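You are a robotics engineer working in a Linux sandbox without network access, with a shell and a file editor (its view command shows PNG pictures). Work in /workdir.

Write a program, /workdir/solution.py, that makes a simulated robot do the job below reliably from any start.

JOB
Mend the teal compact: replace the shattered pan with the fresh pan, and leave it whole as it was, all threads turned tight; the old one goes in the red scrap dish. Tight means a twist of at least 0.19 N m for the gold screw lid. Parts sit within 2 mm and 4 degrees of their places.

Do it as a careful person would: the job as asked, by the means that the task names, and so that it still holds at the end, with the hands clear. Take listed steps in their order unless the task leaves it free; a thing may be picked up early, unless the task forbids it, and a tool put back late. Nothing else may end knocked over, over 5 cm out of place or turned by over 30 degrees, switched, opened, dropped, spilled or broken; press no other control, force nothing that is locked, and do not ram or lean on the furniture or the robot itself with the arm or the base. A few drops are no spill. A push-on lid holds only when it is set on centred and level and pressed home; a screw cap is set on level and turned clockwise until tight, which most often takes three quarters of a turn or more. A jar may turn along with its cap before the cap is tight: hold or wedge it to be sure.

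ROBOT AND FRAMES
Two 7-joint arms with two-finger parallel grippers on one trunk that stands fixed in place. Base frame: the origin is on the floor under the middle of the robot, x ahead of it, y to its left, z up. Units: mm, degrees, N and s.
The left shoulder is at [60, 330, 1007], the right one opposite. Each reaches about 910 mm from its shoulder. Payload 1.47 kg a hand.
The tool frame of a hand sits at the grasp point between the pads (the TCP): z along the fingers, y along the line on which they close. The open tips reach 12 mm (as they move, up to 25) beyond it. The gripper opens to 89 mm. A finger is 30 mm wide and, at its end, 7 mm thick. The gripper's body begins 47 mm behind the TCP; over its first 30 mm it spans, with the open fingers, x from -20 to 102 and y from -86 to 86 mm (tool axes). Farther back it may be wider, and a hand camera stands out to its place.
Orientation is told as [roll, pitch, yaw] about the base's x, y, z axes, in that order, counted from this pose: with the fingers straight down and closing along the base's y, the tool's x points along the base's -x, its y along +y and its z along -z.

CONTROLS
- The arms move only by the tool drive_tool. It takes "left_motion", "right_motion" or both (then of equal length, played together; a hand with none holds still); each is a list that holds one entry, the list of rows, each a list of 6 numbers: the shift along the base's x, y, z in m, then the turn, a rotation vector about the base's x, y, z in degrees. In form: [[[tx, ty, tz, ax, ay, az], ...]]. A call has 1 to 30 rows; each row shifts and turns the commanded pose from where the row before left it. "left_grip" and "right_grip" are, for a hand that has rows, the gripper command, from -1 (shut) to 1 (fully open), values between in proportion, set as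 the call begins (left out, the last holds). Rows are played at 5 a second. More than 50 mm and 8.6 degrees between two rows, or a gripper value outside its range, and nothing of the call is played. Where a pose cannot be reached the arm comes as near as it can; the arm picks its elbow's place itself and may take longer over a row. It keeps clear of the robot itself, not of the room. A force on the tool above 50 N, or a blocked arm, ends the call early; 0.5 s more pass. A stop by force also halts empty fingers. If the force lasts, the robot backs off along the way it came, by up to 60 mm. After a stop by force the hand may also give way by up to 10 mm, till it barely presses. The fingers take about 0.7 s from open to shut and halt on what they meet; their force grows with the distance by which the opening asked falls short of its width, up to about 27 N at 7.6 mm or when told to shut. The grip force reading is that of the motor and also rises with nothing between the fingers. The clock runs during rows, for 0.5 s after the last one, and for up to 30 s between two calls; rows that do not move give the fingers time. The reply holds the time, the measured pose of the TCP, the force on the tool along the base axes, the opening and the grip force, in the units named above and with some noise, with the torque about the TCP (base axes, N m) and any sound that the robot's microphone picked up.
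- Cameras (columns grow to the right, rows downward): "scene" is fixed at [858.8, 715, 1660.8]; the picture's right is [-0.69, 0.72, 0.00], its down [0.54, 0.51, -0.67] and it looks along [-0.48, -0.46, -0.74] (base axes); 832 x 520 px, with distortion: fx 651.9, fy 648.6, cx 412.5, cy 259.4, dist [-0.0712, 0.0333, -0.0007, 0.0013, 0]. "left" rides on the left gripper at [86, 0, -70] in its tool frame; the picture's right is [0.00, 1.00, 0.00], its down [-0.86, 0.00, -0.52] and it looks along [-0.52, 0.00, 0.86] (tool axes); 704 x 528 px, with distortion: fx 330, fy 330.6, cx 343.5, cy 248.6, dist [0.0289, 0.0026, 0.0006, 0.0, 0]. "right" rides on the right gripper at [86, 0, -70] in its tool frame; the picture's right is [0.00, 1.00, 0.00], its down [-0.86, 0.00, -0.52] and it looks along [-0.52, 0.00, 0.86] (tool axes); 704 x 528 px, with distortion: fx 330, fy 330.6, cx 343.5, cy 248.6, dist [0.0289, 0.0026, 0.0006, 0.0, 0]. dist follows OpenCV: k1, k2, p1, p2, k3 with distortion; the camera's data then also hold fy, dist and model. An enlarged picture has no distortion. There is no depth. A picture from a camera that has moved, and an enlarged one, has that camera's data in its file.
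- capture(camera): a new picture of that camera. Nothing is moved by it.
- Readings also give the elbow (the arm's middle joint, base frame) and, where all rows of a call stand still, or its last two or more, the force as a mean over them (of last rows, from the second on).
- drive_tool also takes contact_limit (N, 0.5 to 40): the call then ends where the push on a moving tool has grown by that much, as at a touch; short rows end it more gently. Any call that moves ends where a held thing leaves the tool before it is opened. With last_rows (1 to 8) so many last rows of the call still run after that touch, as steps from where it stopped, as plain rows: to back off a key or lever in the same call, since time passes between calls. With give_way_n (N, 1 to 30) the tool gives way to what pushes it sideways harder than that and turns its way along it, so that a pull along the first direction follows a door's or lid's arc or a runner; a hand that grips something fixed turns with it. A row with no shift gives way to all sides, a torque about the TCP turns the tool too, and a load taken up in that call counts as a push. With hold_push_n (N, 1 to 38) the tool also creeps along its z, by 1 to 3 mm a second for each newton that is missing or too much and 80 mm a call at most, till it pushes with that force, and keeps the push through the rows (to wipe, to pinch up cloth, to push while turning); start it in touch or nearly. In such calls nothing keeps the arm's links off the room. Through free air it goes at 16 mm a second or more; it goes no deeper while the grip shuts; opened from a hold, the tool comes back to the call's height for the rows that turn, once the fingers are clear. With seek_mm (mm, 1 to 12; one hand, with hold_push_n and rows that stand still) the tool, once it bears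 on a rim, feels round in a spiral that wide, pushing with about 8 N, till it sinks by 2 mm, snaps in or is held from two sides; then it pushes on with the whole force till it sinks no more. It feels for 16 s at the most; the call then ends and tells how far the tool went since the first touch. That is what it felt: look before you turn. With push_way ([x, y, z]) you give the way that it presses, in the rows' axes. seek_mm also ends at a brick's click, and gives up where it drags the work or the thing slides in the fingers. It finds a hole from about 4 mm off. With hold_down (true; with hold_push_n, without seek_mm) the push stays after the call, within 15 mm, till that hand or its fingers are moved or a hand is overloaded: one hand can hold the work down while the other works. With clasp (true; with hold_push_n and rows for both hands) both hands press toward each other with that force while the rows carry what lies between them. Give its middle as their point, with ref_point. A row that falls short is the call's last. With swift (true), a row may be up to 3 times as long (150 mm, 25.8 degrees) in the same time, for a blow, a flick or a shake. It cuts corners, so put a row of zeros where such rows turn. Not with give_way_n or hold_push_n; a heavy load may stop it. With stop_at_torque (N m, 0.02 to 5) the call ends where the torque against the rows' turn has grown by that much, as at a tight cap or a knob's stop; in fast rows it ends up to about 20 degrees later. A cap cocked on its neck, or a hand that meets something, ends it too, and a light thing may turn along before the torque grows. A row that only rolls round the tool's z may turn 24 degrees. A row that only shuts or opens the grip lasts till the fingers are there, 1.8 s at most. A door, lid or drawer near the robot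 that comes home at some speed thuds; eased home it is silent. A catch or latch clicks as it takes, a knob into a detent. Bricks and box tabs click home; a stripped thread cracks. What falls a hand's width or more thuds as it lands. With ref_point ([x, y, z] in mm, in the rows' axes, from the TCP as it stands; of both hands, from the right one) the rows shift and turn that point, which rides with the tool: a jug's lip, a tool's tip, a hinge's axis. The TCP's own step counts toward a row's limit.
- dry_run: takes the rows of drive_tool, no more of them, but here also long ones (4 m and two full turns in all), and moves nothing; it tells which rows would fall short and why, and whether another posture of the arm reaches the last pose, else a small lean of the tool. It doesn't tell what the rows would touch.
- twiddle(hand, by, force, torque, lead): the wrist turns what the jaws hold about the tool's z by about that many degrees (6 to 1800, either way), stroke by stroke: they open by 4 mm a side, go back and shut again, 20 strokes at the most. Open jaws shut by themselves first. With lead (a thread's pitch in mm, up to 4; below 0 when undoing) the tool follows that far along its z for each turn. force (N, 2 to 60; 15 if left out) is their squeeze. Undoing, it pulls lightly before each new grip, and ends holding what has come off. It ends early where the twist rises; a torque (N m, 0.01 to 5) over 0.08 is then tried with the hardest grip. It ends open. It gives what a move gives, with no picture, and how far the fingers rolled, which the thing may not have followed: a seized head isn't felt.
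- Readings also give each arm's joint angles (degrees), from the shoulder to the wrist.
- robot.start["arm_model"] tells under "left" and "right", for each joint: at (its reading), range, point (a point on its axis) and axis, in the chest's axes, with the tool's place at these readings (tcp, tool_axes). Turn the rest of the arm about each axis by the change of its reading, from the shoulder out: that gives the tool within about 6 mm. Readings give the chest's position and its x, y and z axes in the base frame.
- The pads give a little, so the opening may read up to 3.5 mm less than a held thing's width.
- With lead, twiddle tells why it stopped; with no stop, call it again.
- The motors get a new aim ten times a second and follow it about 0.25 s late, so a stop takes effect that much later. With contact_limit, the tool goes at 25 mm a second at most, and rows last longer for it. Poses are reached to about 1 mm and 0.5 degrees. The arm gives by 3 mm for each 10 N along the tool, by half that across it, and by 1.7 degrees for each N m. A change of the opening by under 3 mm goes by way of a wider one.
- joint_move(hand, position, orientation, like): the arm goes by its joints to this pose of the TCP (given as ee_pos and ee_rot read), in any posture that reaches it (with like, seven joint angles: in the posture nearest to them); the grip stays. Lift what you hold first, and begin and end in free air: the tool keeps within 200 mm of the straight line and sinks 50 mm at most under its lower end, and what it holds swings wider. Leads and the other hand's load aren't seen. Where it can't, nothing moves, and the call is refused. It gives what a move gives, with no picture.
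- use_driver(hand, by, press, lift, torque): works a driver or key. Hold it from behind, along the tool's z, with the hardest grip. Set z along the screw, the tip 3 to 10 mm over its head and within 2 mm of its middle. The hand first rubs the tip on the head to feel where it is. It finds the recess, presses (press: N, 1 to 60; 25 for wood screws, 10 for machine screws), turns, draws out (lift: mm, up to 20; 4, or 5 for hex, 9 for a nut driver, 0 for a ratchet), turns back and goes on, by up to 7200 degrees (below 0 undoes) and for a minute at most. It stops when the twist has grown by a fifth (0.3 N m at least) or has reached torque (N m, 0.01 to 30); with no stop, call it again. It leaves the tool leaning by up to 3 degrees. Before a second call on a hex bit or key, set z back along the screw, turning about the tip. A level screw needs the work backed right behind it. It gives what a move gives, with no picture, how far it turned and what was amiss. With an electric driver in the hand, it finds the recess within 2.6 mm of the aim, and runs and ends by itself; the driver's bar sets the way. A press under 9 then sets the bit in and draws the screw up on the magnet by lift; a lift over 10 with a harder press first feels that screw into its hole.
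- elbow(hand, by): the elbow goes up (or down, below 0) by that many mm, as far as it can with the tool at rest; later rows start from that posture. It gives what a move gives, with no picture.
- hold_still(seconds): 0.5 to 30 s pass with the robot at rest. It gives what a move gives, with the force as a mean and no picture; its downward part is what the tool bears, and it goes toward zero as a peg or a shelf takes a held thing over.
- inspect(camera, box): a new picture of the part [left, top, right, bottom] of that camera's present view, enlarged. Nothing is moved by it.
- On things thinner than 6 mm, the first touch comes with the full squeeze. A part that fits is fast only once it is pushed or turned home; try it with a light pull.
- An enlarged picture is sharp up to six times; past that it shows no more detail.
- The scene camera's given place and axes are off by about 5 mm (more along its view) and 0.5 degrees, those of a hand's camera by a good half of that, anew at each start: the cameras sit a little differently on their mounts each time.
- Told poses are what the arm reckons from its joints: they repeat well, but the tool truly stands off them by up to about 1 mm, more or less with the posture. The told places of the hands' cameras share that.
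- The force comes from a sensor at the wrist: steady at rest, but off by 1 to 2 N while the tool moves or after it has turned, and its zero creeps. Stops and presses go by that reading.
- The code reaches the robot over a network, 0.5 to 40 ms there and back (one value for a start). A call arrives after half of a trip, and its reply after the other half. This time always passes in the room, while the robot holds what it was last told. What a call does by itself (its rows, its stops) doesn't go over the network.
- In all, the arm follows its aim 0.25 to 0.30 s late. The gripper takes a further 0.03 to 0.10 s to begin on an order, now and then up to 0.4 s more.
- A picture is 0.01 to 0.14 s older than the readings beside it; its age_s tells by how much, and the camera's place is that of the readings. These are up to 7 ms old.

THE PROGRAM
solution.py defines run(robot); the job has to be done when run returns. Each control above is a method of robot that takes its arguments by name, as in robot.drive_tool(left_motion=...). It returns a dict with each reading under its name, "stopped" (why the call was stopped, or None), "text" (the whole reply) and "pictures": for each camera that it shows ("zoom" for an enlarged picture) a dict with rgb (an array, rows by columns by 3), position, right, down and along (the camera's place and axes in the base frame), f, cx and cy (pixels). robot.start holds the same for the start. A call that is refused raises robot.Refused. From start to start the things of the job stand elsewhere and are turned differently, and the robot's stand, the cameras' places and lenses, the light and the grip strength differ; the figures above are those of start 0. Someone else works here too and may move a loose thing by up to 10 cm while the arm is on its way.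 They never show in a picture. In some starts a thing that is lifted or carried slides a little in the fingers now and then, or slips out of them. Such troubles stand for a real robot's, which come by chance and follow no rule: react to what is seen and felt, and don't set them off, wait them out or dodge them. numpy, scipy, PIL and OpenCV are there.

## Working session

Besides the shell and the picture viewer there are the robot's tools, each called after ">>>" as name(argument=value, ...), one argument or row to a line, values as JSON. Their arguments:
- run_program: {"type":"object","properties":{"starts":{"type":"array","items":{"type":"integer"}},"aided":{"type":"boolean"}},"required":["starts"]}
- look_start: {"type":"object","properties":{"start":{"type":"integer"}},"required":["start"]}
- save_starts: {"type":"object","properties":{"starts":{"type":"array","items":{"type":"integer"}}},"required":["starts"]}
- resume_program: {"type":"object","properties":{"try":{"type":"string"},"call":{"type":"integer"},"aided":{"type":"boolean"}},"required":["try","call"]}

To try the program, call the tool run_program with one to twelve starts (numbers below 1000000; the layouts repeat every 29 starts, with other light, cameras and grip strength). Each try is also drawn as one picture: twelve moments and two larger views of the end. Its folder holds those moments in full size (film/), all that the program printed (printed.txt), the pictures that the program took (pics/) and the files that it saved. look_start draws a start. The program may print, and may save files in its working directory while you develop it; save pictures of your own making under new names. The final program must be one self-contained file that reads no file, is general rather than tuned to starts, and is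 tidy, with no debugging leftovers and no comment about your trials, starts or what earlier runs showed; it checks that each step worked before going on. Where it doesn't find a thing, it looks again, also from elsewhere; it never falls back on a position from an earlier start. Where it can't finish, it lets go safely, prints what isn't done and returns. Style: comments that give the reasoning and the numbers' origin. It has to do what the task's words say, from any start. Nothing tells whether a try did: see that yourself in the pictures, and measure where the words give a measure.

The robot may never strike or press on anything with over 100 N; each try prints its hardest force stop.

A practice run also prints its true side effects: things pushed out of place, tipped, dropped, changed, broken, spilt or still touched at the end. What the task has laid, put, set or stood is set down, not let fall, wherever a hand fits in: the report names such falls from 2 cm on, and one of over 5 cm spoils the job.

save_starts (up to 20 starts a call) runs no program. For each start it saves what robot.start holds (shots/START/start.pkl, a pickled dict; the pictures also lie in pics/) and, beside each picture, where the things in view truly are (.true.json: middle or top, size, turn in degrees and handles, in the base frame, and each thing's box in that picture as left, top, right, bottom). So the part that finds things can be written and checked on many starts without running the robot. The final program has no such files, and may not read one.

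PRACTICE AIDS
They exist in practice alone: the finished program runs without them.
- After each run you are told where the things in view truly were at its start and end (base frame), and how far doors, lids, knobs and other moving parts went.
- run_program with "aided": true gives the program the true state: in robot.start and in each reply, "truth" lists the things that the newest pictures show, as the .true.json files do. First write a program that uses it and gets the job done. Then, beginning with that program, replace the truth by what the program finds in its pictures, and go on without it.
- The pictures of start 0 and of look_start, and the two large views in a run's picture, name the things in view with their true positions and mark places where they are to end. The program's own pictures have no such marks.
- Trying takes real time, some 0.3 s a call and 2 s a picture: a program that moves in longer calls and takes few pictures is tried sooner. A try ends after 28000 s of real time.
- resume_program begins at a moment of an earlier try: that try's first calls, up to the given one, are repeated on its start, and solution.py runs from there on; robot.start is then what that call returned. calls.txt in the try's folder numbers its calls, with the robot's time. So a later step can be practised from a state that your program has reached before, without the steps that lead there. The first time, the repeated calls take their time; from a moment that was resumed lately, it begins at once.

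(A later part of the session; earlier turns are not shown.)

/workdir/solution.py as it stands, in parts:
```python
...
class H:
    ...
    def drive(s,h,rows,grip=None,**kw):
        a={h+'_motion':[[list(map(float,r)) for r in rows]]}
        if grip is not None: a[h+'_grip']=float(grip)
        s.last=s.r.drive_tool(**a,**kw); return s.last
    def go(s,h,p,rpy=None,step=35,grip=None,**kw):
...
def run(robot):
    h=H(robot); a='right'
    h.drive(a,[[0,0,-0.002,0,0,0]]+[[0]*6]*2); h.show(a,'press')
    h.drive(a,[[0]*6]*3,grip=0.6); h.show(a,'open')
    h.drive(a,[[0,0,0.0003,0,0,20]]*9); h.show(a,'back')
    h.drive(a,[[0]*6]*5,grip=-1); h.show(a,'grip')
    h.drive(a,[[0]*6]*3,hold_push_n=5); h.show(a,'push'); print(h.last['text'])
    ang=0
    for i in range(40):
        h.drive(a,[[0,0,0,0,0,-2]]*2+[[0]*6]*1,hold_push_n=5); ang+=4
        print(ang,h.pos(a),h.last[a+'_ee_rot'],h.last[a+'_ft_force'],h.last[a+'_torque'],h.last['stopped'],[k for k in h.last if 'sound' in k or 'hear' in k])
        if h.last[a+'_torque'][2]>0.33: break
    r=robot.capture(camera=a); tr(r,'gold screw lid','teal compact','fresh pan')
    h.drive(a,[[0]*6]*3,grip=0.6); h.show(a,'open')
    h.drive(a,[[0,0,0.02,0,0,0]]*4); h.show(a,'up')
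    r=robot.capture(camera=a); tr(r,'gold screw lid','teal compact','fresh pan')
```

```bash
cd /workdir; D=$(ls -d runs/* | tail -1); cat $D/printed.txt | cut -c1-200 | head -70
```

```text
press t 225.8 pos [628.4, 0.6, 804.2] rot [0.0, 0.0, 60.1] F [-0.5, -0.1, 1.0] T [0.0, -0.03, 0.01] gap 56.5 gf 26.6 j [60.7, 59.2, -50.2, 72.6, 45.4, 68.1, 128.4] stop None
open t 227.2 pos [628.3, 0.5, 803.2] rot [0.0, 0.0, 60.1] F [-0.1, -0.1, 0.2] T [0.01, -0.02, -0.01] gap 71.5 gf 0.2 j [60.7, 59.3, -50.1, 72.7, 45.4, 68.0, 128.4] stop None
back t 229.5 pos [628.1, 0.3, 806.1] rot [-0.1, -0.2, -119.7] F [0.0, -0.1, 0.2] T [0.02, -0.01, 0.0] gap 71.5 gf 0.0 j [45.2, 49.4, -22.5, 74.4, 19.5, 60.2, -40.2] stop None
grip t 231.4 pos [628.2, 0.2, 806.4] rot [-0.1, -0.2, -119.9] F [0.1, -0.2, 0.0] T [0.03, -0.01, 0.01] gap 56.5 gf 26.8 j [45.2, 49.4, -22.5, 74.3, 19.6, 60.3, -40.1] stop None
push t 232.6 pos [628.3, 0.2, 806.3] rot [-0.1, -0.1, -119.8] F [-3.0, -2.0, 6.0] T [0.01, 0.1, 0.03] gap 56.5 gf 27.0 j [45.1, 49.4, -22.4, 74.2, 19.6, 60.3, -40.2] stop None
time_s: 232.6
left_ee_pos: [427.7, 176.9, 1054.8]
left_ee_rot: [0.0, 0.0, 0.0]
left_ft_force: [0.0, 0.3, 0.4]
left_mean force: [-0.08, 0.23, 0.34]
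left_torque: [-0.05, -0.01, 0.01]
left_finger_gap: 88.8
left_gripper_force: 0.0
left_joint angles: [73.0, -22.4, -42.0, 118.3, -15.0, 79.1, -143.9]
left_elbow: [71.9, 412.0, 1292.9]
right_ee_pos: [628.3, 0.2, 806.3]
right_ee_rot: [-0.1, -0.1, -119.8]
right_ft_force: [-3.0, -2.0, 6.0]
right_mean force: [-2.36, -1.55, 4.61]
right_torque: [0.01, 0.1, 0.03]
right_finger_gap: 56.5
right_gripper_force: 27.0
right_joint angles: [45.1, 49.4, -22.4, 74.2, 19.6, 60.3, -40.2]
right_elbow: [254.1, -163.9, 1161.1]
right joints allow a turn about the tool's z of: [230.0, -160.0]
chest position: [-0.2, 0.1, 1006.9]
chest axes: [[1.0, 0.0, 0.0002], [0.0, 1.0, 0.0], [-0.0002, 0.0, 1.0]]
4 [628.4   0.3 806.3] [-0.2, -0.1, -123.8] [-2.5, -1.5, 4.6] [-0.05, 0.08, 0.04] None []
8 [628.4   0.3 806.2] [-0.2, -0.1, -127.8] [-3.2, -2.2, 6.2] [-0.03, 0.13, 0.05] None []
12 [628.5   0.3 806.2] [-0.2, -0.1, -132.0] [-3.0, -1.4, 4.9] [-0.03, 0.09, 0.05] None []
16 [628.5   0.4 806.2] [-0.2, -0.1, -136.0] [-2.9, -1.6, 4.8] [0.02, 0.07, 0.04] None []
20 [628.6   0.4 806.1] [-0.2, -0.1, -139.7] [-2.7, -2.1, 5.3] [-0.02, 0.09, 0.04] None []
24 [628.6   0.5 806.1] [-0.2, -0.1, -143.6] [-2.7, -2.2, 5.1] [-0.02, 0.09, 0.05] None []
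28 [628.8   0.5 806.3] [-0.2, -0.1, -147.7] [-2.9, -1.4, 5.2] [-0.02, 0.11, 0.04] None []
32 [628.9   0.6 806.3] [-0.2, -0.1, -151.9] [-2.8, -1.6, 5.3] [-0.01, 0.08, 0.06] None []
36 [628.9   0.6 806.2] [-0.2, -0.1, -155.8] [-3.0, -2.0, 5.0] [0.0, 0.06, 0.09] None []
40 [628.9   0.7 806.2] [-0.2, -0.1, -159.6] [-2.8, -1.7, 5.0] [0.0, 0.07, 0.15] None []
44 [628.9   0.7 806.2] [-0.2, 0.0, -163.4] [-2.8, -1.9, 4.9] [-0.02, 0.05, 0.18] None []
48 [628.8   0.6 806.2] [-0.2, -0.1, -167.3] [-2.5, -2.1, 4.4] [-0.02, 0.07, 0.22] None []
52 [628.8   0.5 806.1] [-0.2, -0.1, -171.3] [-2.9, -1.8, 4.8] [-0.01, 0.06, 0.26] None []
56 [628.7   0.5 806.1] [-0.2, -0.1, -175.4] [-3.2, -2.2, 6.4] [0.01, 0.12, 0.33] None []
60 [628.6   0.4 806.1] [-0.2, 0.0, -179.4] [-2.4, -2.2, 4.8] [0.0, 0.07, 0.3] None []
64 [629.3   0.4 805.9] [0.0, 0.2, 177.0] [-0.1, -2.0, 4.3] [-0.03, 0.07, 0.58] None []
    {'name': 'fresh pan', 'centre': [628.0, 0.0, 784.0], 'size': [44.0, 44.0, 10.0], 'yaw': -91.0, 'tilt': 0, 'foot_top_z': [779.0, 789.0]}
    {'name': 'gold screw lid', 'centre': [629.0, 0.0, 786.0], 'size': [57.0, 57.0, 14.0], 'yaw': 148.0, 'tilt': 0, 'foot_top_z': [779.0, 793.0]}
    {'name': 'teal compact', 'centre': [629.0, 0.0, 775.0], 'size': [64.0, 64.0, 14.0], 'yaw': -91.0, 'tilt': 0, 'foot_top_z': [768.0, 782.0]}
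open t 252.7 pos [629.3, 0.4, 806.0] rot [0.0, 0.2, 177.1] F [0.1, 0.0, 0.1] T [0.01, 0.02, 0.0] gap 71.5 gf 0.0 j [50.9, 51.7, -31.7, 74.0, 27.7, 61.7, 18.9] stop None
up t 254.1 pos [628.0, 0.2, 883.6] rot [0.0, 0.3, 176.1] F [0.3, -0.1, -0.1] T [0.01, 0.04, 0.0] gap 71.5 gf 0.1 j [50.8, 46.2, -33.0, 70.1, 24.6, 70.2, 21.9] stop None
    {'name': 'fresh pan', 'centre': [628.0, 0.0, 784.0], 'size': [44.0, 44.0, 10.0], 'yaw': -91.0, 'tilt': 0, 'foot_top_z': [779.0, 789.0]}
    {'name': 'gold screw lid', 'centre': [629.0, 0.0, 786.0], 'size': [57.0, 57.0, 14.0], 'yaw': 148.0, 'tilt': 0, 'foot_top_z': [779.0, 793.0]}
    {'name': 'teal compact', 'centre': [629.0, 0.0, 775.0], 'size': [64.0, 64.0, 14.0], 'yaw': -91.0, 'tilt': 0, 'foot_top_z': [768.0, 782.0]}
```

```bash
cd /workdir; cat > dev/aided1.py <<'E'
import numpy as np, cv2, pickle, math
from scipy.spatial.transform import Rotation as Rot
np.set_printoptions(suppress=True,precision=1)
SH={'left':np.array([60,330,1007.]),'right':np.array([60,-330,1007.])}
STILL=[0]*6
def tip(gap): return float(np.interp(gap,[0,18,36,45,51,58,67,76,89],[24.3,25.1,24.3,23.6,22.9,21.2,19.4,17,12.2]))
def G(gap): return gap/44.5-1
NAMES=['gold screw lid','shattered pan','fresh pan','teal compact','red scrap dish','small work board']
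class Bot:
    def __init__(s,robot):
        s.r=robot; s.last=robot.start; s.T={}; s.log=[]; s.upd(robot.start,'start'); s.n=0
    def upd(s,r,tag):
        ch=[]
        for t in r.get('truth',[]):
            if t['name'] in NAMES:
                o=s.T.get(t['name'])
                if o is None or np.abs(np.array(o['centre'])-t['centre']).max()>0 or o['tilt']!=t['tilt']: ch.append(f"{t['name'].split()[-2][:5]} {t['centre']} y{t['yaw']} t{t['tilt']}")
                s.T[t['name']]=t
        return ch
    def call(s,name,side=None,**kw):
        r=getattr(s.r,name)(**kw)
        if 'time_s' in r and 'left_ee_pos' in r: s.last=r
        ch=s.upd(r,name); s.n+=1
        if side:
            l=s.last
            extra=[x for x in r['text'].split('\n') if not x.startswith(('left_','right_','time_s','chest','left joints','right joints'))]
            print(s.n,name[:5],side[0],l['time_s'],l[side+'_ee_pos'],l[side+'_ee_rot'],'F',l[side+'_ft_force'],'T',l[side+'_torque'][2],'gap',l[side+'_finger_gap'],'j',np.round(l[side+'_joint angles']).astype(int),ch,[e[:110] for e in extra])
        elif ch: print(s.n,name,ch)
        return r
    def c(s,n): return np.array(s.T[n]['centre'],float)
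class Arm:
    def __init__(s,bot,side):
        s.b=bot; s.side=side; s.sh=SH[side]; s.sync()
    def rd(s,k): return s.b.last[s.side+'_'+k]
    @property
    def pos(s): return np.array(s.rd('ee_pos'),float)
    def az(s,p): return math.degrees(math.atan2(p[1]-s.sh[1],p[0]-s.sh[0]))
    def sync(s):
        s.aim=s.pos; r,p,y=s.rd('ee_rot'); a=s.az(s.aim); s.yaw=a+(y-a)%360; s.R=Rot.from_euler('xyz',[r,p,y],degrees=True); s.lean=p
    def rows(s,rows,gap=None,**kw):
        a={s.side+'_motion':[[list(map(float,r)) for r in rows]]}
        if gap is not None: a[s.side+'_grip']=float(np.clip(G(gap),-1,1))
        return s.b.call('drive_tool',s.side,**a,**kw)
    def go(s,p,yaw=None,lean=None,gap=None,step=30,**kw):
        yaw=s.yaw if yaw is None else yaw; lean=s.lean if lean is None else lean
        d=np.array(p,float)-s.aim
        n=int(max(1,np.ceil(np.linalg.norm(d)/step),np.ceil(np.hypot(yaw-s.yaw,lean-s.lean)/8)))
        rows=[];R=s.R
        for i in range(1,n+1):
            Rn=Rot.from_euler('xyz',[0,s.lean+(lean-s.lean)*i/n,s.yaw+(yaw-s.yaw)*i/n],degrees=True)
            rows.append(list(d/n/1000)+list((Rn*R.inv()).as_rotvec(degrees=True))); R=Rn
        for k in range(0,n,30):
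            r=s.rows(rows[k:k+30],gap,**kw)
            if r['stopped']: break
        s.aim=np.array(p,float); s.yaw=yaw; s.lean=lean; s.R=R
        if r['stopped'] or np.linalg.norm(s.pos-s.aim)>3: s.sync()
        return r['stopped']
    def turn(s,by,dz=0,rate=12,**kw):
        n=int(np.ceil(abs(by)/rate))
        r=s.rows([[0,0,dz/n/1000,0,0,by/n]]*n,**kw)
        s.aim=s.aim+[0,0,dz]; s.yaw+=by; s.R=Rot.from_euler('z',by,degrees=True)*s.R
        if r['stopped'] or 'hold_push_n' in kw: s.sync()
        return r['stopped']
    def grip(s,gap): s.rows([STILL],gap); return s.rd('finger_gap')
    def need_lean(s,p):
        r=np.hypot(*(np.array(p)-s.sh)[:2])
        for l in range(0,40):
            a=math.radians(l)
            if np.hypot(r-247*math.sin(a)-76*math.cos(a),p[2]+247*math.cos(a)-76*math.sin(a)-1007)<641: return l
        return 99
    def home(s,first=False):
        p=s.sh+[400,0,30]
        if first:
            r=s.b.call('joint_move',s.side,hand=s.side,position=list(map(float,p)),orientation=[0,0,180],like=[0,0,0,100,0,80,0]); s.sync()
        else:
            s.go([s.aim[0],s.aim[1],s.aim[2]+40]); s.go(p,180,0,step=45)
    def snap(s,tag,target=None,zoom=2):
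        r=s.b.call('capture',camera=s.side); P=r['pictures'][s.side]
        rec=dict(tag=tag,side=s.side,pos=s.pos,rot=s.rd('ee_rot'),gap=s.rd('finger_gap'),truth=dict(s.b.T),wide=P)
        if target is not None:
            v=np.array(target)-P['position']; u=P['cx']+P['f']*(v@P['right'])/(v@P['along']); w=P['cy']+P['f']*(v@P['down'])/(v@P['along'])
            u=np.clip(u,352/zoom,704-352/zoom); w=np.clip(w,264/zoom,528-264/zoom)
            r=s.b.call('inspect',camera=s.side,box=[int(u-352/zoom),int(w-264/zoom),int(u+352/zoom),int(w+264/zoom)])
            rec['zoom']=r['pictures']['zoom']
        for k in ('wide','zoom'):
            if k in rec: rec[k]=dict(rec[k]); rec[k]['rgb']=cv2.imencode('.png',rec[k]['rgb'])[1]
        s.b.log.append(rec)
def run(robot):
    b=Bot(robot)
    try: job(b)
    finally: pickle.dump(b.log,open('log.pkl','wb'))
def job(b):
    A={k:Arm(b,k) for k in SH}
    for a in A.values(): a.home(True)
    c=b.c('teal compact'); Z=768
    cur=[None]
    def use(a):
        if cur[0] is not a and cur[0] is not None: cur[0].home()
        cur[0]=a; return a
    a=use(min(A.values(),key=lambda a:np.linalg.norm(a.sh[:2]-c[:2])))
    az=a.az(c)
    a.go([c[0]-60,c[1],960],az+180,0,step=45); a.snap('over')
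    c=b.c('teal compact')
    a.go([c[0],c[1],840],az+270); a.snap('lid_on',c+[0,0,15])
    a.turn(-180,rate=20); c=b.c('teal compact'); a.snap('lid_on',c+[0,0,15])
    c=b.c('gold screw lid')
    a.go([c[0],c[1],840],az+70,gap=70)
    a.go([c[0],c[1],804],step=10,contact_limit=5)
    for k in range(2):
        a.grip(0)
        if k==0: a.snap('lid_on_grip',c+[0,0,5])
        a.turn(220,hold_push_n=4)
        if k==0:
            a.grip(70); a.turn(-220,rate=20)
    a.go(a.aim+[0,0,18],step=6); a.snap('lid_held',a.pos-[0,0,12])
    park=np.array([c[0]-85,c[1],0])
    def put(a,p,z,gap,tag):
        a.go([p[0],p[1],a.aim[2]]); a.snap(tag,a.pos-[0,0,20])
        a.go([p[0],p[1],z+5],step=10); a.go([p[0],p[1],z-8],step=1,contact_limit=2)
        a.grip(gap); a.go(a.aim+[0,0,35]); a.snap(tag+'_left',a.pos-[0,0,55])
    a.go(a.aim,az+180)
    put(a,park,792,70,'lid_park')
    def pick(a,name,w,up,yaw,lean,tag):
        for t in range(4):
            p=b.c(name); off=Rot.from_euler('xyz',[0,lean,yaw],degrees=True).apply([0,0,1.])
            g=np.array([p[0],p[1],p[2]+up])+off*tip(w)
            a.go(np.array([g[0],g[1],max(a.aim[2],g[2]+35)]),yaw,lean,gap=w+22); a.go(g+[0,0,35]); a.snap(tag,p)
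            if np.linalg.norm(b.c(name)-p)>2: print('MOVED'); continue
            a.go(g,step=10,contact_limit=5)
            gap=a.grip(0); a.snap(tag+'_grip',p)
            a.go([g[0],g[1],825],step=8); a.snap(tag+'_held',a.pos-[0,0,20])
            if abs(a.rd('finger_gap')-w)<3: return g-p
            print('LOST')
    def choose(p,q):
        return min(A.values(),key=lambda a:(max(a.need_lean([p[0],p[1],840]),a.need_lean([q[0],q[1],840])),a is not cur[0]))
    for name,dest,up,tag in [('shattered pan','red scrap dish',-0.5,'old'),('fresh pan','teal compact',-0.5,'fresh')]:
        for t in range(3):
            p,q=b.c(name),b.c(dest); a=use(choose(p,q)); lean=max(a.need_lean([p[0],p[1],840]),a.need_lean([q[0],q[1],840]))
            print('--',name,a.side,lean)
            yaw=a.az((p+q)/2)+180
            if a.aim[2]>900: a.go([q[0]-40,q[1],880],yaw,lean,step=45)
            if tag=='fresh':
                a.go([q[0],q[1],840],yaw,lean,gap=70); a.snap('seat',q+[0,0,7])
            off=pick(a,name,44,up+15*math.sin(math.radians(lean)),yaw,lean,tag)
            q=b.c(dest)
            put(a,q+off,(777 if tag=='old' else 784)+off[2],58,tag+'_put')
            if np.linalg.norm((b.c(name)-b.c(dest))[:2])<(30 if tag=='old' else 2): break
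            print('AGAIN')
    c=b.c('teal compact')
    a=use(choose(c,b.c('gold screw lid'))); az=a.az(c)
    if a.aim[2]>900: a.go([c[0]-40,c[1],880],az+180,0,step=45)
    for t in range(3):
        off=pick(a,'gold screw lid',57,-3.5,az+290,0,'lid')
        c=b.c('teal compact')
        a.go([c[0],c[1],a.aim[2]]); a.snap('lid_over',a.pos-[0,0,20])
        if a.rd('finger_gap')>50: break
    e=c-b.c('gold screw lid')
    a.go(a.aim+[e[0],e[1],-10]); a.go(a.aim+[0,0,-20],step=1,contact_limit=2); a.snap('lid_set',a.pos-[0,0,15])
    a.turn(-220,hold_push_n=5,stop_at_torque=0.15)
    a.grip(70); a.turn(220,rate=20); a.grip(0)
    a.turn(-100,hold_push_n=5,stop_at_torque=0.15)
    a.turn(-60,rate=2,hold_push_n=5,stop_at_torque=0.2)
    a.rows([STILL]*3)
    a.grip(70); a.go(a.aim+[0,0,35]); a.snap('done',c+[0,0,15])
    a.home()
    b.call('capture',camera='scene')
E
cp dev/aided1.py solution.py
```

```text
(no output)
```

>>> run_program(
  starts=[0,1],
  aided=true,
)

```text
start 0: the program ran to its end; ended at 114 s after 108 calls; force stops 0; side effects: none; picture: runs/012_start0/film.png
truly, at the start (base frame, mm): fresh pan middle [678.0, 215.0, 780.0], turned -90.0 degrees; gold screw lid middle [678.0, 100.0, 786.0], turned -90.0 degrees; shattered pan middle [678.0, 100.0, 784.0], turned -90.0 degrees; scrap dish top [666.0, -25.0, 772.0], turned -90.0 degrees; red scrap dish middle [666.0, -25.0, 776.0], turned -90.0 degrees; small work board middle [638.0, 100.0, 767.0], turned -90.0 degrees; teal compact middle [678.0, 100.0, 775.0], turned -90.0 degrees
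truly, at the end (base frame, mm): fresh pan middle [677.0, 101.0, 784.0], turned -90.0 degrees; gold screw lid middle [677.0, 101.0, 786.0], turned -108.0 degrees; shattered pan middle [667.0, -23.0, 777.0], turned -89.0 degrees; scrap dish top [666.0, -24.0, 772.0], turned -90.0 degrees; small work board middle [637.0, 101.0, 767.0], turned -90.0 degrees; teal compact middle [677.0, 101.0, 775.0], turned -91.0 degrees
truly, parts that move: palette lid turns from 0 (shut) to 180 (open) degrees: 180 at the start, 180 to 180 on the way, 180 at the end
101  10  46 103] [] []
85 drive l 86.2 [603.9, 131.5, 824.9] [0.2, -0.1, -90.2] F [0.0, 0.1, -0.5] T -0.01 gap 56.3 j [ 32  31 -14 101   9  50 104] ['screw [604.0, 131.0, 799.0] y-119.0 t0'] []
88 drive l 87.6 [677.0, 101.8, 824.7] [0.2, -0.2, -90.2] F [0.2, 0.0, -0.3] T 0.0 gap 56.3 j [ 29  46 -12  74  10  60 105] ['screw [677.0, 102.0, 799.0] y-119.0 t0'] []
90 inspect ['screw [677.0, 101.0, 799.0] y-119.0 t0']
91 drive l 88.5 [677.1, 101.6, 814.1] [0.2, -0.2, -90.2] F [0.0, 0.1, -0.2] T 0.0 gap 56.3 j [ 29  47 -12  75  10  59 105] ['screw [677.0, 101.0, 789.0] y-119.0 t0'] []
92 drive l 89.7 [677.3, 101.5, 814.1] [0.3, -0.2, -90.2] F [-0.2, -0.1, 0.4] T 0.0 gap 56.3 j [ 29  47 -12  75  10  59 105] ['screw [677.0, 101.0, 788.0] y-119.0 t0'] ['stopped in row 3 (left hand): the force on the tool changed by as much as was asked; the commanded pose now li']
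95 drive l 94.2 [676.7, 100.3, 812.4] [0.1, -0.1, 49.5] F [0.4, -1.5, 1.9] T 0.02 gap 56.3 j [  2  50  28  74 -24  62 -98] ['screw [677.0, 101.0, 787.0] y21.0 t0'] []
96 drive l 96.0 [676.4, 100.2, 812.1] [0.2, -0.2, 49.2] F [0.3, 0.1, -2.9] T 0.0 gap 70.4 j [  2  50  28  74 -24  62 -98] [] []
97 drive l 98.8 [677.5, 101.6, 809.6] [0.1, -0.3, -89.9] F [0.0, -0.4, -0.4] T -0.01 gap 70.4 j [ 29  48 -13  75  12  59 104] [] []
98 drive l 100.5 [677.4, 101.4, 809.5] [0.0, -0.3, -90.2] F [0.0, -0.1, -0.3] T -0.01 gap 56.8 j [ 29  48 -13  74  12  59 104] [] []
99 drive l 102.8 [678.0, 100.6, 808.8] [0.1, 0.1, 169.6] F [1.4, -1.3, 5.5] T 0.04 gap 56.8 j [17 47  5 74 -5 58 12] ['screw [677.0, 101.0, 786.0] y-80.0 t0'] []
100 drive l 107.4 [677.8, 100.3, 808.5] [-0.2, 0.0, 141.4] F [0.8, -1.1, 3.0] T -0.03 gap 56.8 j [ 13  48  10  74  -9  59 -13] [] ['stopped in row 15 (left hand): the torque grew by the amount asked; the commanded pose is now the measured one']
101 drive l 108.5 [677.8, 100.4, 808.5] [-0.2, 0.0, 141.5] F [-0.1, -0.2, 2.5] T -0.02 gap 56.8 j [ 13  48  10  74  -9  59 -13] [] []
102 drive l 109.5 [677.8, 100.3, 808.5] [-0.2, 0.0, 141.5] F [-0.3, -0.3, 2.0] T 0.0 gap 69.5 j [ 13  48  10  74  -9  59 -13] [] []
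103 drive l 110.5 [678.0, 100.0, 843.9] [-0.2, 0.1, 141.5] F [-0.2, -0.1, 2.1] T 0.0 gap 69.5 j [ 13  45  11  73  -9  63 -14] [] []
106 drive l 111.6 [677.7, 99.8, 884.0] [-0.2, 0.1, 141.5] F [-0.1, -0.6, 2.0] T -0.01 gap 69.5 j [ 13  43  11  70  -8  68 -14] [] []
107 drive l 113.9 [460.0, 330.6, 1037.8] [-0.1, 0.1, -179.8] F [-0.1, -0.5, 3.1] T 0.0 gap 69.5 j [ -2 -15   1 121   0  74   0] [] []

start 1: the program ran to its end; ended at 129 s after 114 calls; force stops 0; side effects: none; picture: runs/012_start1/film.png
truly, at the start (base frame, mm): fresh pan middle [678.0, 65.0, 780.0], turned -90.0 degrees; gold screw lid middle [678.0, -50.0, 786.0], turned -90.0 degrees; shattered pan middle [678.0, -50.0, 784.0], turned -90.0 degrees; scrap dish top [666.0, -175.0, 772.0], turned -90.0 degrees; red scrap dish middle [666.0, -175.0, 776.0], turned -90.0 degrees; small work board middle [638.0, -50.0, 767.0], turned -90.0 degrees; teal compact middle [678.0, -50.0, 775.0], turned -90.0 degrees
truly, at the end (base frame, mm): fresh pan middle [678.0, -50.0, 784.0], turned -90.0 degrees; gold screw lid middle [678.0, -50.0, 786.0], turned -86.0 degrees; shattered pan middle [667.0, -175.0, 777.0], turned -89.0 degrees; scrap dish top [666.0, -175.0, 772.0], turned -90.0 degrees; red scrap dish middle [666.0, -175.0, 776.0], turned -90.0 degrees; small work board middle [638.0, -50.0, 767.0], turned -90.0 degrees; teal compact middle [678.0, -50.0, 775.0], turned -89.0 degrees
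truly, parts that move: palette lid turns from 0 (shut) to 180 (open) degrees: 180 at the start, 180 to 180 on the way, 180 at the end
, -52.0, 807.0] y-125.0 t0'] []
94 drive r 104.2 [678.0, -50.5, 825.1] [-0.2, 0.0, -45.4] F [-0.1, 0.0, -0.2] T 0.01 gap 56.0 j [   9   54   27   64  -23   67 -100] ['screw [678.0, -51.0, 807.0] y-125.0 t0'] []
97 drive r 105.3 [677.4, -49.9, 814.3] [-0.2, 0.1, -45.4] F [-0.1, -0.2, -0.5] T 0.0 gap 56.0 j [  9  55  26  64 -24  66 -99] ['screw [677.0, -50.0, 796.0] y-125.0 t0'] []
98 drive r 107.9 [677.9, -49.8, 806.4] [-0.1, 0.1, -45.4] F [0.1, -0.1, 0.4] T 0.0 gap 56.0 j [  9  55  26  65 -24  65 -99] ['fresh [677.0, -50.0, 784.0] y-90.0 t0', 'screw [678.0, -50.0, 788.0] y-125.0 t0'] ['stopped in row 11 (right hand): the force on the tool changed by as much as was asked; the commanded pose now ']
101 drive r 112.4 [677.8, -48.9, 804.7] [-0.2, 0.0, 94.4] F [-1.5, 0.3, 5.0] T 0.05 gap 56.0 j [ 32  53 -13  66  12  62 104] ['fresh [678.0, -50.0, 784.0] y-91.0 t0', 'screw [678.0, -50.0, 787.0] y14.0 t0'] []
102 drive r 113.8 [677.7, -48.9, 804.7] [-0.2, 0.0, 94.4] F [0.0, 0.2, 0.2] T 0.01 gap 70.4 j [ 32  53 -13  66  12  62 104] [] []
103 drive r 116.6 [677.0, -49.8, 801.5] [0.0, -0.2, -45.1] F [-0.2, -0.1, 0.1] T 0.0 gap 70.4 j [  9  55  26  66 -24  64 -99] [] []
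104 drive r 118.1 [677.5, -49.9, 801.7] [0.0, -0.3, -45.4] F [-0.4, 0.0, -0.1] T 0.01 gap 56.3 j [  9  55  26  66 -24  64 -99] [] []
105 drive r 120.8 [677.8, -49.7, 800.9] [-0.1, -0.1, -144.5] F [0.1, 0.2, 0.2] T -0.01 gap 56.3 j [20 53  8 66 -7 62 -8] ['screw [678.0, -50.0, 786.0] y-84.0 t0', 'shatt [667.0, -175.0, 777.0] y-89.0 t0'] ['stopped in row 9 (right hand): the torque grew by the amount asked; the commanded pose is now the measured one']
106 drive r 121.8 [677.6, -49.4, 800.9] [0.0, 0.0, -146.1] F [0.2, 0.6, 1.2] T -0.02 gap 56.3 j [20 53  8 66 -7 62 -6] [] ['stopped in row 3 (right hand): the torque grew by the amount asked; the commanded pose is now the measured one']
107 drive r 123.0 [677.6, -49.4, 800.9] [0.0, 0.0, -146.1] F [0.5, 0.6, 0.3] T -0.02 gap 56.3 j [20 53  8 66 -7 62 -6] [] []
108 drive r 124.0 [677.5, -49.4, 800.9] [0.0, 0.0, -146.1] F [0.1, 0.1, 0.2] T 0.0 gap 69.7 j [20 53  8 66 -7 62 -6] [] []
109 drive r 124.9 [677.8, -49.5, 835.1] [0.0, 0.0, -146.1] F [-0.1, 0.3, -0.1] T 0.0 gap 69.7 j [20 51  8 64 -7 66 -6] [] []
112 drive r 126.0 [677.4, -49.1, 875.7] [0.0, 0.0, -146.0] F [0.2, 0.4, 0.2] T 0.0 gap 69.7 j [20 48  8 61 -6 71 -7] [] []
113 drive r 128.5 [458.9, -331.3, 1037.3] [-0.3, 0.0, -179.9] F [0.2, -0.4, 0.3] T -0.01 gap 69.7 j [  2 -15  -2 121   0  74   0] [] []
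```

```bash
cd /workdir; cat runs/012_start0/printed.txt | cut -c1-260 | head -84
```

```text
1 joint l 3.5 [460.3, 329.8, 1036.7] [0.1, -0.2, 179.9] F [-0.5, -0.6, 9.8] T 0.01 gap 88.9 j [ -3 -15   3 121   1  74  -1] [] []
2 joint r 7.0 [459.6, -330.0, 1037.0] [0.1, 0.1, 179.8] F [2.4, -6.9, 2.8] T -0.01 gap 88.9 j [  0 -16   0 121   0  74   0] [] []
3 drive l 8.9 [618.1, 100.6, 959.7] [0.0, 0.1, 159.7] F [-0.4, -0.2, 10.2] T 0.01 gap 88.9 j [14 27 11 82 -5 71  5] [] []
5 drive l 12.0 [677.4, 100.2, 839.7] [-0.3, 0.0, -110.4] F [-0.8, -0.5, 8.2] T 0.0 gap 88.9 j [24 45 -5 72  4 63 88] [] []
8 drive l 14.4 [677.5, 100.2, 840.3] [-0.4, 0.1, 69.5] F [-0.5, -0.1, 5.7] T 0.0 gap 88.9 j [  3  48  27  73 -22  64 -79] [] []
11 drive l 15.9 [677.0, 100.5, 840.3] [-0.2, 0.0, 49.8] F [-0.3, 0.2, 4.0] T 0.0 gap 70.0 j [  1  48  30  73 -24  65 -97] [] []
12 drive l 17.9 [677.1, 100.4, 803.9] [-0.2, 0.1, 49.9] F [0.1, 0.0, 0.2] T 0.0 gap 70.0 j [  1  51  29  74 -26  61 -97] [] []
13 drive l 19.6 [677.9, 100.1, 804.5] [0.0, 0.0, 49.9] F [0.6, -0.5, 0.3] T 0.0 gap 56.3 j [  1  51  29  74 -26  61 -97] ['screw [677.0, 100.0, 786.0] y-90.0 t0', 'teal [677.0, 100.0, 775.0] y-90.0 t0'] []
16 drive l 24.1 [676.9, 100.2, 806.6] [-0.1, 0.0, -90.5] F [-0.1, -1.5, 2.4] T -0.01 gap 56.3 j [ 29  48 -12  74  10  59 104] ['fresh [677.0, 216.0, 780.0] y-90.0 t0', 'screw [677.0, 101.0, 788.0] y130.0 t0', 'shatt [677.0, 101.0, 785.0] y-89.0 t0', 'teal [677
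17 drive l 25.1 [677.3, 100.4, 806.7] [-0.1, 0.1, -90.3] F [-0.2, -0.4, 2.7] T 0.0 gap 69.5 j [ 29  48 -12  74  10  59 105] ['screw [677.0, 101.0, 787.0] y129.0 t0', 'shatt [677.0, 101.0, 784.0] y-89.0 t0', 'teal [677.0, 101.0, 775.0] y-89.0 t0'] []
18 drive l 27.8 [677.3, 100.4, 806.4] [-0.1, 0.3, 49.6] F [-0.1, -0.2, 0.2] T 0.0 gap 69.5 j [  2  51  28  74 -24  61 -98] [] []
19 drive l 29.5 [677.4, 100.5, 806.2] [0.0, 0.1, 49.6] F [0.0, 0.1, 0.2] T 0.0 gap 56.1 j [  2  51  28  74 -24  61 -98] ['shatt [677.0, 100.0, 784.0] y-89.0 t0'] []
20 drive l 33.9 [676.8, 100.3, 809.3] [0.0, -0.1, -90.0] F [-0.1, 0.0, 2.7] T 0.0 gap 56.1 j [ 29  48 -13  74  12  59 104] ['screw [677.0, 101.0, 790.0] y-10.0 t0', 'shatt [677.0, 101.0, 784.0] y-89.0 t0', 'work [637.0, 101.0, 767.0] y-90.0 t0', 'scrap [666.0,
21 drive l 35.1 [677.0, 100.3, 826.7] [-0.3, 0.2, -90.2] F [-0.3, 0.0, 2.2] T 0.01 gap 56.1 j [ 29  47 -14  73  11  62 105] ['screw [677.0, 102.0, 808.0] y-10.0 t1'] []
24 drive l 38.5 [677.4, 100.3, 827.2] [-0.2, 0.2, 159.6] F [-0.4, -0.2, 5.2] T 0.0 gap 56.1 j [16 46  7 74 -6 60  3] ['screw [678.0, 101.0, 809.0] y-121.0 t0'] []
25 drive l 39.9 [593.1, 100.6, 827.7] [-0.2, 0.2, 159.5] F [-0.3, -0.4, 5.5] T 0.0 gap 56.1 j [ 17  30   8 100  -5  50   6] ['screw [593.0, 101.0, 809.0] y-121.0 t0'] []
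28 drive l 41.4 [593.2, 100.4, 797.0] [-0.2, 0.2, 159.5] F [-0.7, 0.0, 5.5] T 0.01 gap 56.1 j [ 17  33   8 101  -6  46   7] ['screw [593.0, 101.0, 778.0] y-121.0 t0'] []
29 drive l 43.0 [593.4, 99.9, 793.8] [-0.2, 0.2, 159.5] F [0.0, -0.1, 0.3] T 0.01 gap 56.1 j [ 17  34   7 101  -6  46   7] ['screw [594.0, 101.0, 775.0] y-121.0 t0'] ['stopped in row 6 (left hand): the force on the tool changed by as much as was asked; the com
30 drive l 44.0 [593.4, 99.9, 793.7] [-0.2, 0.2, 159.5] F [0.1, 0.0, 0.1] T 0.0 gap 70.0 j [ 17  34   7 101  -6  46   7] ['screw [594.0, 100.0, 775.0] y-120.0 t0'] []
31 drive l 45.1 [593.9, 100.0, 829.3] [0.2, 0.2, 159.1] F [-0.2, -0.4, -0.4] T -0.02 gap 70.0 j [ 16  30   8 100  -5  50   6] [] []
-- shattered pan left 0
34 drive l 46.4 [676.8, 101.4, 842.1] [0.4, -0.1, 154.2] F [-0.2, 0.1, -0.3] T -0.01 gap 66.0 j [15 45  8 73 -6 63 -2] [] []
35 drive l 47.1 [676.6, 101.7, 842.3] [0.3, 0.0, 154.2] F [0.1, -0.1, 0.0] T -0.01 gap 66.0 j [15 45  8 73 -6 62 -2] [] []
38 drive l 49.2 [677.2, 101.6, 806.9] [0.3, 0.0, 154.2] F [-0.1, -0.2, 0.1] T 0.01 gap 66.0 j [15 47  8 74 -6 59 -2] [] []
39 drive l 50.9 [677.1, 101.5, 807.1] [0.3, 0.0, 154.2] F [0.1, -0.1, -0.1] T 0.01 gap 43.1 j [15 47  8 75 -6 58 -2] ['screw [594.0, 101.0, 775.0] y-120.0 t0', 'shatt [677.0, 102.0, 784.0] y-89.0 t0'] []
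42 drive l 52.2 [677.4, 100.6, 824.7] [0.3, 0.0, 154.2] F [-0.2, -0.1, -0.2] T 0.0 gap 43.1 j [15 46  8 74 -6 61 -2] ['shatt [677.0, 101.0, 802.0] y-89.0 t0', 'teal [677.0, 102.0, 775.0] y-90.0 t0'] []
45 drive l 54.0 [666.3, -23.9, 824.3] [0.1, 0.1, 154.2] F [-0.1, -0.1, -0.4] T 0.0 gap 43.1 j [26 59  8 52 -7 70  7] ['shatt [666.0, -23.0, 801.0] y-89.0 t0'] []
48 drive l 55.1 [666.5, -23.6, 805.2] [0.0, 0.1, 154.3] F [-0.2, 0.2, 0.5] T 0.01 gap 43.1 j [26 60  8 53 -7 68  7] ['shatt [667.0, -23.0, 782.0] y-89.0 t1'] []
49 drive l 57.0 [666.4, -23.9, 800.1] [0.1, 0.1, 154.3] F [0.1, -0.2, 0.2] T 0.0 gap 43.1 j [26 60  8 53 -7 67  7] ['shatt [667.0, -23.0, 777.0] y-89.0 t0', 'teal [677.0, 101.0, 775.0] y-90.0 t0'] ['stopped in row 7 (left hand): the force on the tool changed b
50 drive l 58.0 [666.4, -23.9, 800.1] [0.1, 0.1, 154.3] F [-0.2, 0.2, 0.3] T 0.0 gap 58.3 j [26 60  8 53 -7 67  7] [] []
51 drive l 59.0 [667.0, -23.6, 835.8] [0.1, 0.2, 154.2] F [0.0, 0.2, -0.4] T 0.0 gap 58.3 j [26 58  8 50 -7 72  7] [] []
-- fresh pan left 0
54 drive l 61.5 [677.1, 100.4, 839.9] [0.0, 0.0, 164.4] F [0.1, 0.1, 0.3] T 0.0 gap 70.4 j [17 45  6 73 -4 62  7] ['screw [604.0, 130.0, 775.0] y-119.0 t0'] []
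57 drive l 63.1 [676.7, 216.5, 840.4] [0.0, 0.0, 164.4] F [0.0, 0.4, 0.0] T 0.0 gap 66.4 j [ 7 38  5 85 -3 57 -3] [] []
58 drive l 64.7 [676.9, 216.0, 838.0] [0.0, 0.0, 164.4] F [0.0, 0.1, 0.3] T -0.01 gap 66.4 j [ 7 38  4 85 -3 57 -3] [] []
61 drive l 66.8 [676.8, 216.4, 803.0] [0.0, -0.1, 164.4] F [0.0, 0.3, 0.1] T 0.0 gap 66.4 j [ 7 41  4 86 -4 53 -3] [] []
62 drive l 68.3 [676.9, 216.4, 803.2] [0.0, 0.0, 164.4] F [-0.1, -0.2, -0.1] T 0.0 gap 44.0 j [ 7 41  4 86 -4 53 -3] ['fresh [677.0, 217.0, 781.0] y-90.0 t3'] []
65 drive l 69.6 [677.0, 216.4, 825.8] [0.0, 0.0, 164.4] F [0.2, -0.1, -0.4] T 0.0 gap 44.0 j [ 7 39  4 86 -3 56 -3] ['fresh [677.0, 217.0, 803.0] y-90.0 t3'] []
68 drive l 71.2 [676.5, 101.2, 825.8] [0.0, 0.0, 164.4] F [0.2, 0.1, -0.5] T 0.01 gap 44.0 j [17 46  6 74 -4 60  7] ['fresh [677.0, 102.0, 803.0] y-90.0 t3'] []
71 drive l 72.3 [676.6, 101.1, 812.5] [0.0, 0.0, 164.4] F [0.0, 0.1, -0.1] T 0.0 gap 44.0 j [17 47  5 75 -5 59  7] ['fresh [677.0, 102.0, 790.0] y-90.0 t3'] []
72 drive l 74.5 [676.7, 101.1, 807.3] [0.0, 0.0, 164.4] F [0.2, -0.1, 0.6] T 0.0 gap 44.0 j [17 47  5 75 -5 58  7] ['fresh [677.0, 101.0, 785.0] y-90.0 t3'] ['stopped in row 8 (left hand): the force on the tool changed by as much as was asked; the commanded po
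73 drive l 75.4 [676.6, 101.1, 807.2] [0.0, -0.1, 164.4] F [0.2, 0.0, 0.2] T 0.0 gap 57.6 j [17 47  5 75 -5 58  7] ['fresh [677.0, 101.0, 784.0] y-90.0 t0'] []
74 drive l 76.4 [676.7, 101.3, 842.1] [0.0, 0.0, 164.4] F [0.0, 0.3, -0.4] T 0.0 gap 57.6 j [17 45  6 73 -4 62  7] [] []
77 drive l 79.9 [604.5, 131.0, 842.4] [0.0, 0.0, -89.9] F [0.4, 0.0, -3.0] T 0.0 gap 78.8 j [ 32  29 -14  99   9  52 104] [] []
78 drive l 80.7 [604.3, 131.1, 827.4] [-0.1, 0.0, -90.2] F [0.1, 0.1, -2.8] T 0.0 gap 78.8 j [ 32  31 -14 100   9  51 104] [] []
81 drive l 82.8 [604.4, 130.2, 795.2] [0.2, -0.1, -90.2] F [-0.3, -0.3, 3.0] T 0.0 gap 78.8 j [ 32  34 -13 101  10  46 104] [] []
82 drive l 84.5 [604.6, 130.0, 800.1] [0.4, -0.3, -90.2] F [-4.7, 1.6, 12.0] T -0.01 gap 56.3 j [ 32  33 -13 101  10  46 103] [] []
85 drive l 86.2 [603.9, 131.5, 824.9] [0.2, -0.1, -90.2] F [0.0, 0.1, -0.5] T -0.01 gap 56.3 j [ 32  31 -14 101   9  50 104] ['screw [604.0, 131.0, 799.0] y-119.0 t0'] []
88 drive l 87.6 [677.0, 101.8, 824.7] [0.2, -0.2, -90.2] F [0.2, 0.0, -0.3] T 0.0 gap 56.3 j [ 29  46 -12  74  10  60 105] ['screw [677.0, 102.0, 799.0] y-119.0 t0'] []
90 inspect ['screw [677.0, 101.0, 799.0] y-119.0 t0']
91 drive l 88.5 [677.1, 101.6, 814.1] [0.2, -0.2, -90.2] F [0.0, 0.1, -0.2] T 0.0 gap 56.3 j [ 29  47 -12  75  10  59 105] ['screw [677.0, 101.0, 789.0] y-119.0 t0'] []
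92 drive l 89.7 [677.3, 101.5, 814.1] [0.3, -0.2, -90.2] F [-0.2, -0.1, 0.4] T 0.0 gap 56.3 j [ 29  47 -12  75  10  59 105] ['screw [677.0, 101.0, 788.0] y-119.0 t0'] ['stopped in row 3 (left hand): the force on the tool changed by as much as was asked; the co
95 drive l 94.2 [676.7, 100.3, 812.4] [0.1, -0.1, 49.5] F [0.4, -1.5, 1.9] T 0.02 gap 56.3 j [  2  50  28  74 -24  62 -98] ['screw [677.0, 101.0, 787.0] y21.0 t0'] []
96 drive l 96.0 [676.4, 100.2, 812.1] [0.2, -0.2, 49.2] F [0.3, 0.1, -2.9] T 0.0 gap 70.4 j [  2  50  28  74 -24  62 -98] [] []
97 drive l 98.8 [677.5, 101.6, 809.6] [0.1, -0.3, -89.9] F [0.0, -0.4, -0.4] T -0.01 gap 70.4 j [ 29  48 -13  75  12  59 104] [] []
98 drive l 100.5 [677.4, 101.4, 809.5] [0.0, -0.3, -90.2] F [0.0, -0.1, -0.3] T -0.01 gap 56.8 j [ 29  48 -13  74  12  59 104] [] []
99 drive l 102.8 [678.0, 100.6, 808.8] [0.1, 0.1, 169.6] F [1.4, -1.3, 5.5] T 0.04 gap 56.8 j [17 47  5 74 -5 58 12] ['screw [677.0, 101.0, 786.0] y-80.0 t0'] []
100 drive l 107.4 [677.8, 100.3, 808.5] [-0.2, 0.0, 141.4] F [0.8, -1.1, 3.0] T -0.03 gap 56.8 j [ 13  48  10  74  -9  59 -13] [] ['stopped in row 15 (left hand): the torque grew by the amount asked; the commanded pose is now the measured one']
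101 drive l 108.5 [677.8, 100.4, 808.5] [-0.2, 0.0, 141.5] F [-0.1, -0.2, 2.5] T -0.02 gap 56.8 j [ 13  48  10  74  -9  59 -13] [] []
102 drive l 109.5 [677.8, 100.3, 808.5] [-0.2, 0.0, 141.5] F [-0.3, -0.3, 2.0] T 0.0 gap 69.5 j [ 13  48  10  74  -9  59 -13] [] []
103 drive l 110.5 [678.0, 100.0, 843.9] [-0.2, 0.1, 141.5] F [-0.2, -0.1, 2.1] T 0.0 gap 69.5 j [ 13  45  11  73  -9  63 -14] [] []
106 drive l 111.6 [677.7, 99.8, 884.0] [-0.2, 0.1, 141.5] F [-0.1, -0.6, 2.0] T -0.01 gap 69.5 j [ 13  43  11  70  -8  68 -14] [] []
107 drive l 113.9 [460.0, 330.6, 1037.8] [-0.1, 0.1, -179.8] F [-0.1, -0.5, 3.1] T 0.0 gap 69.5 j [ -2 -15   1 121   0  74   0] [] []
```

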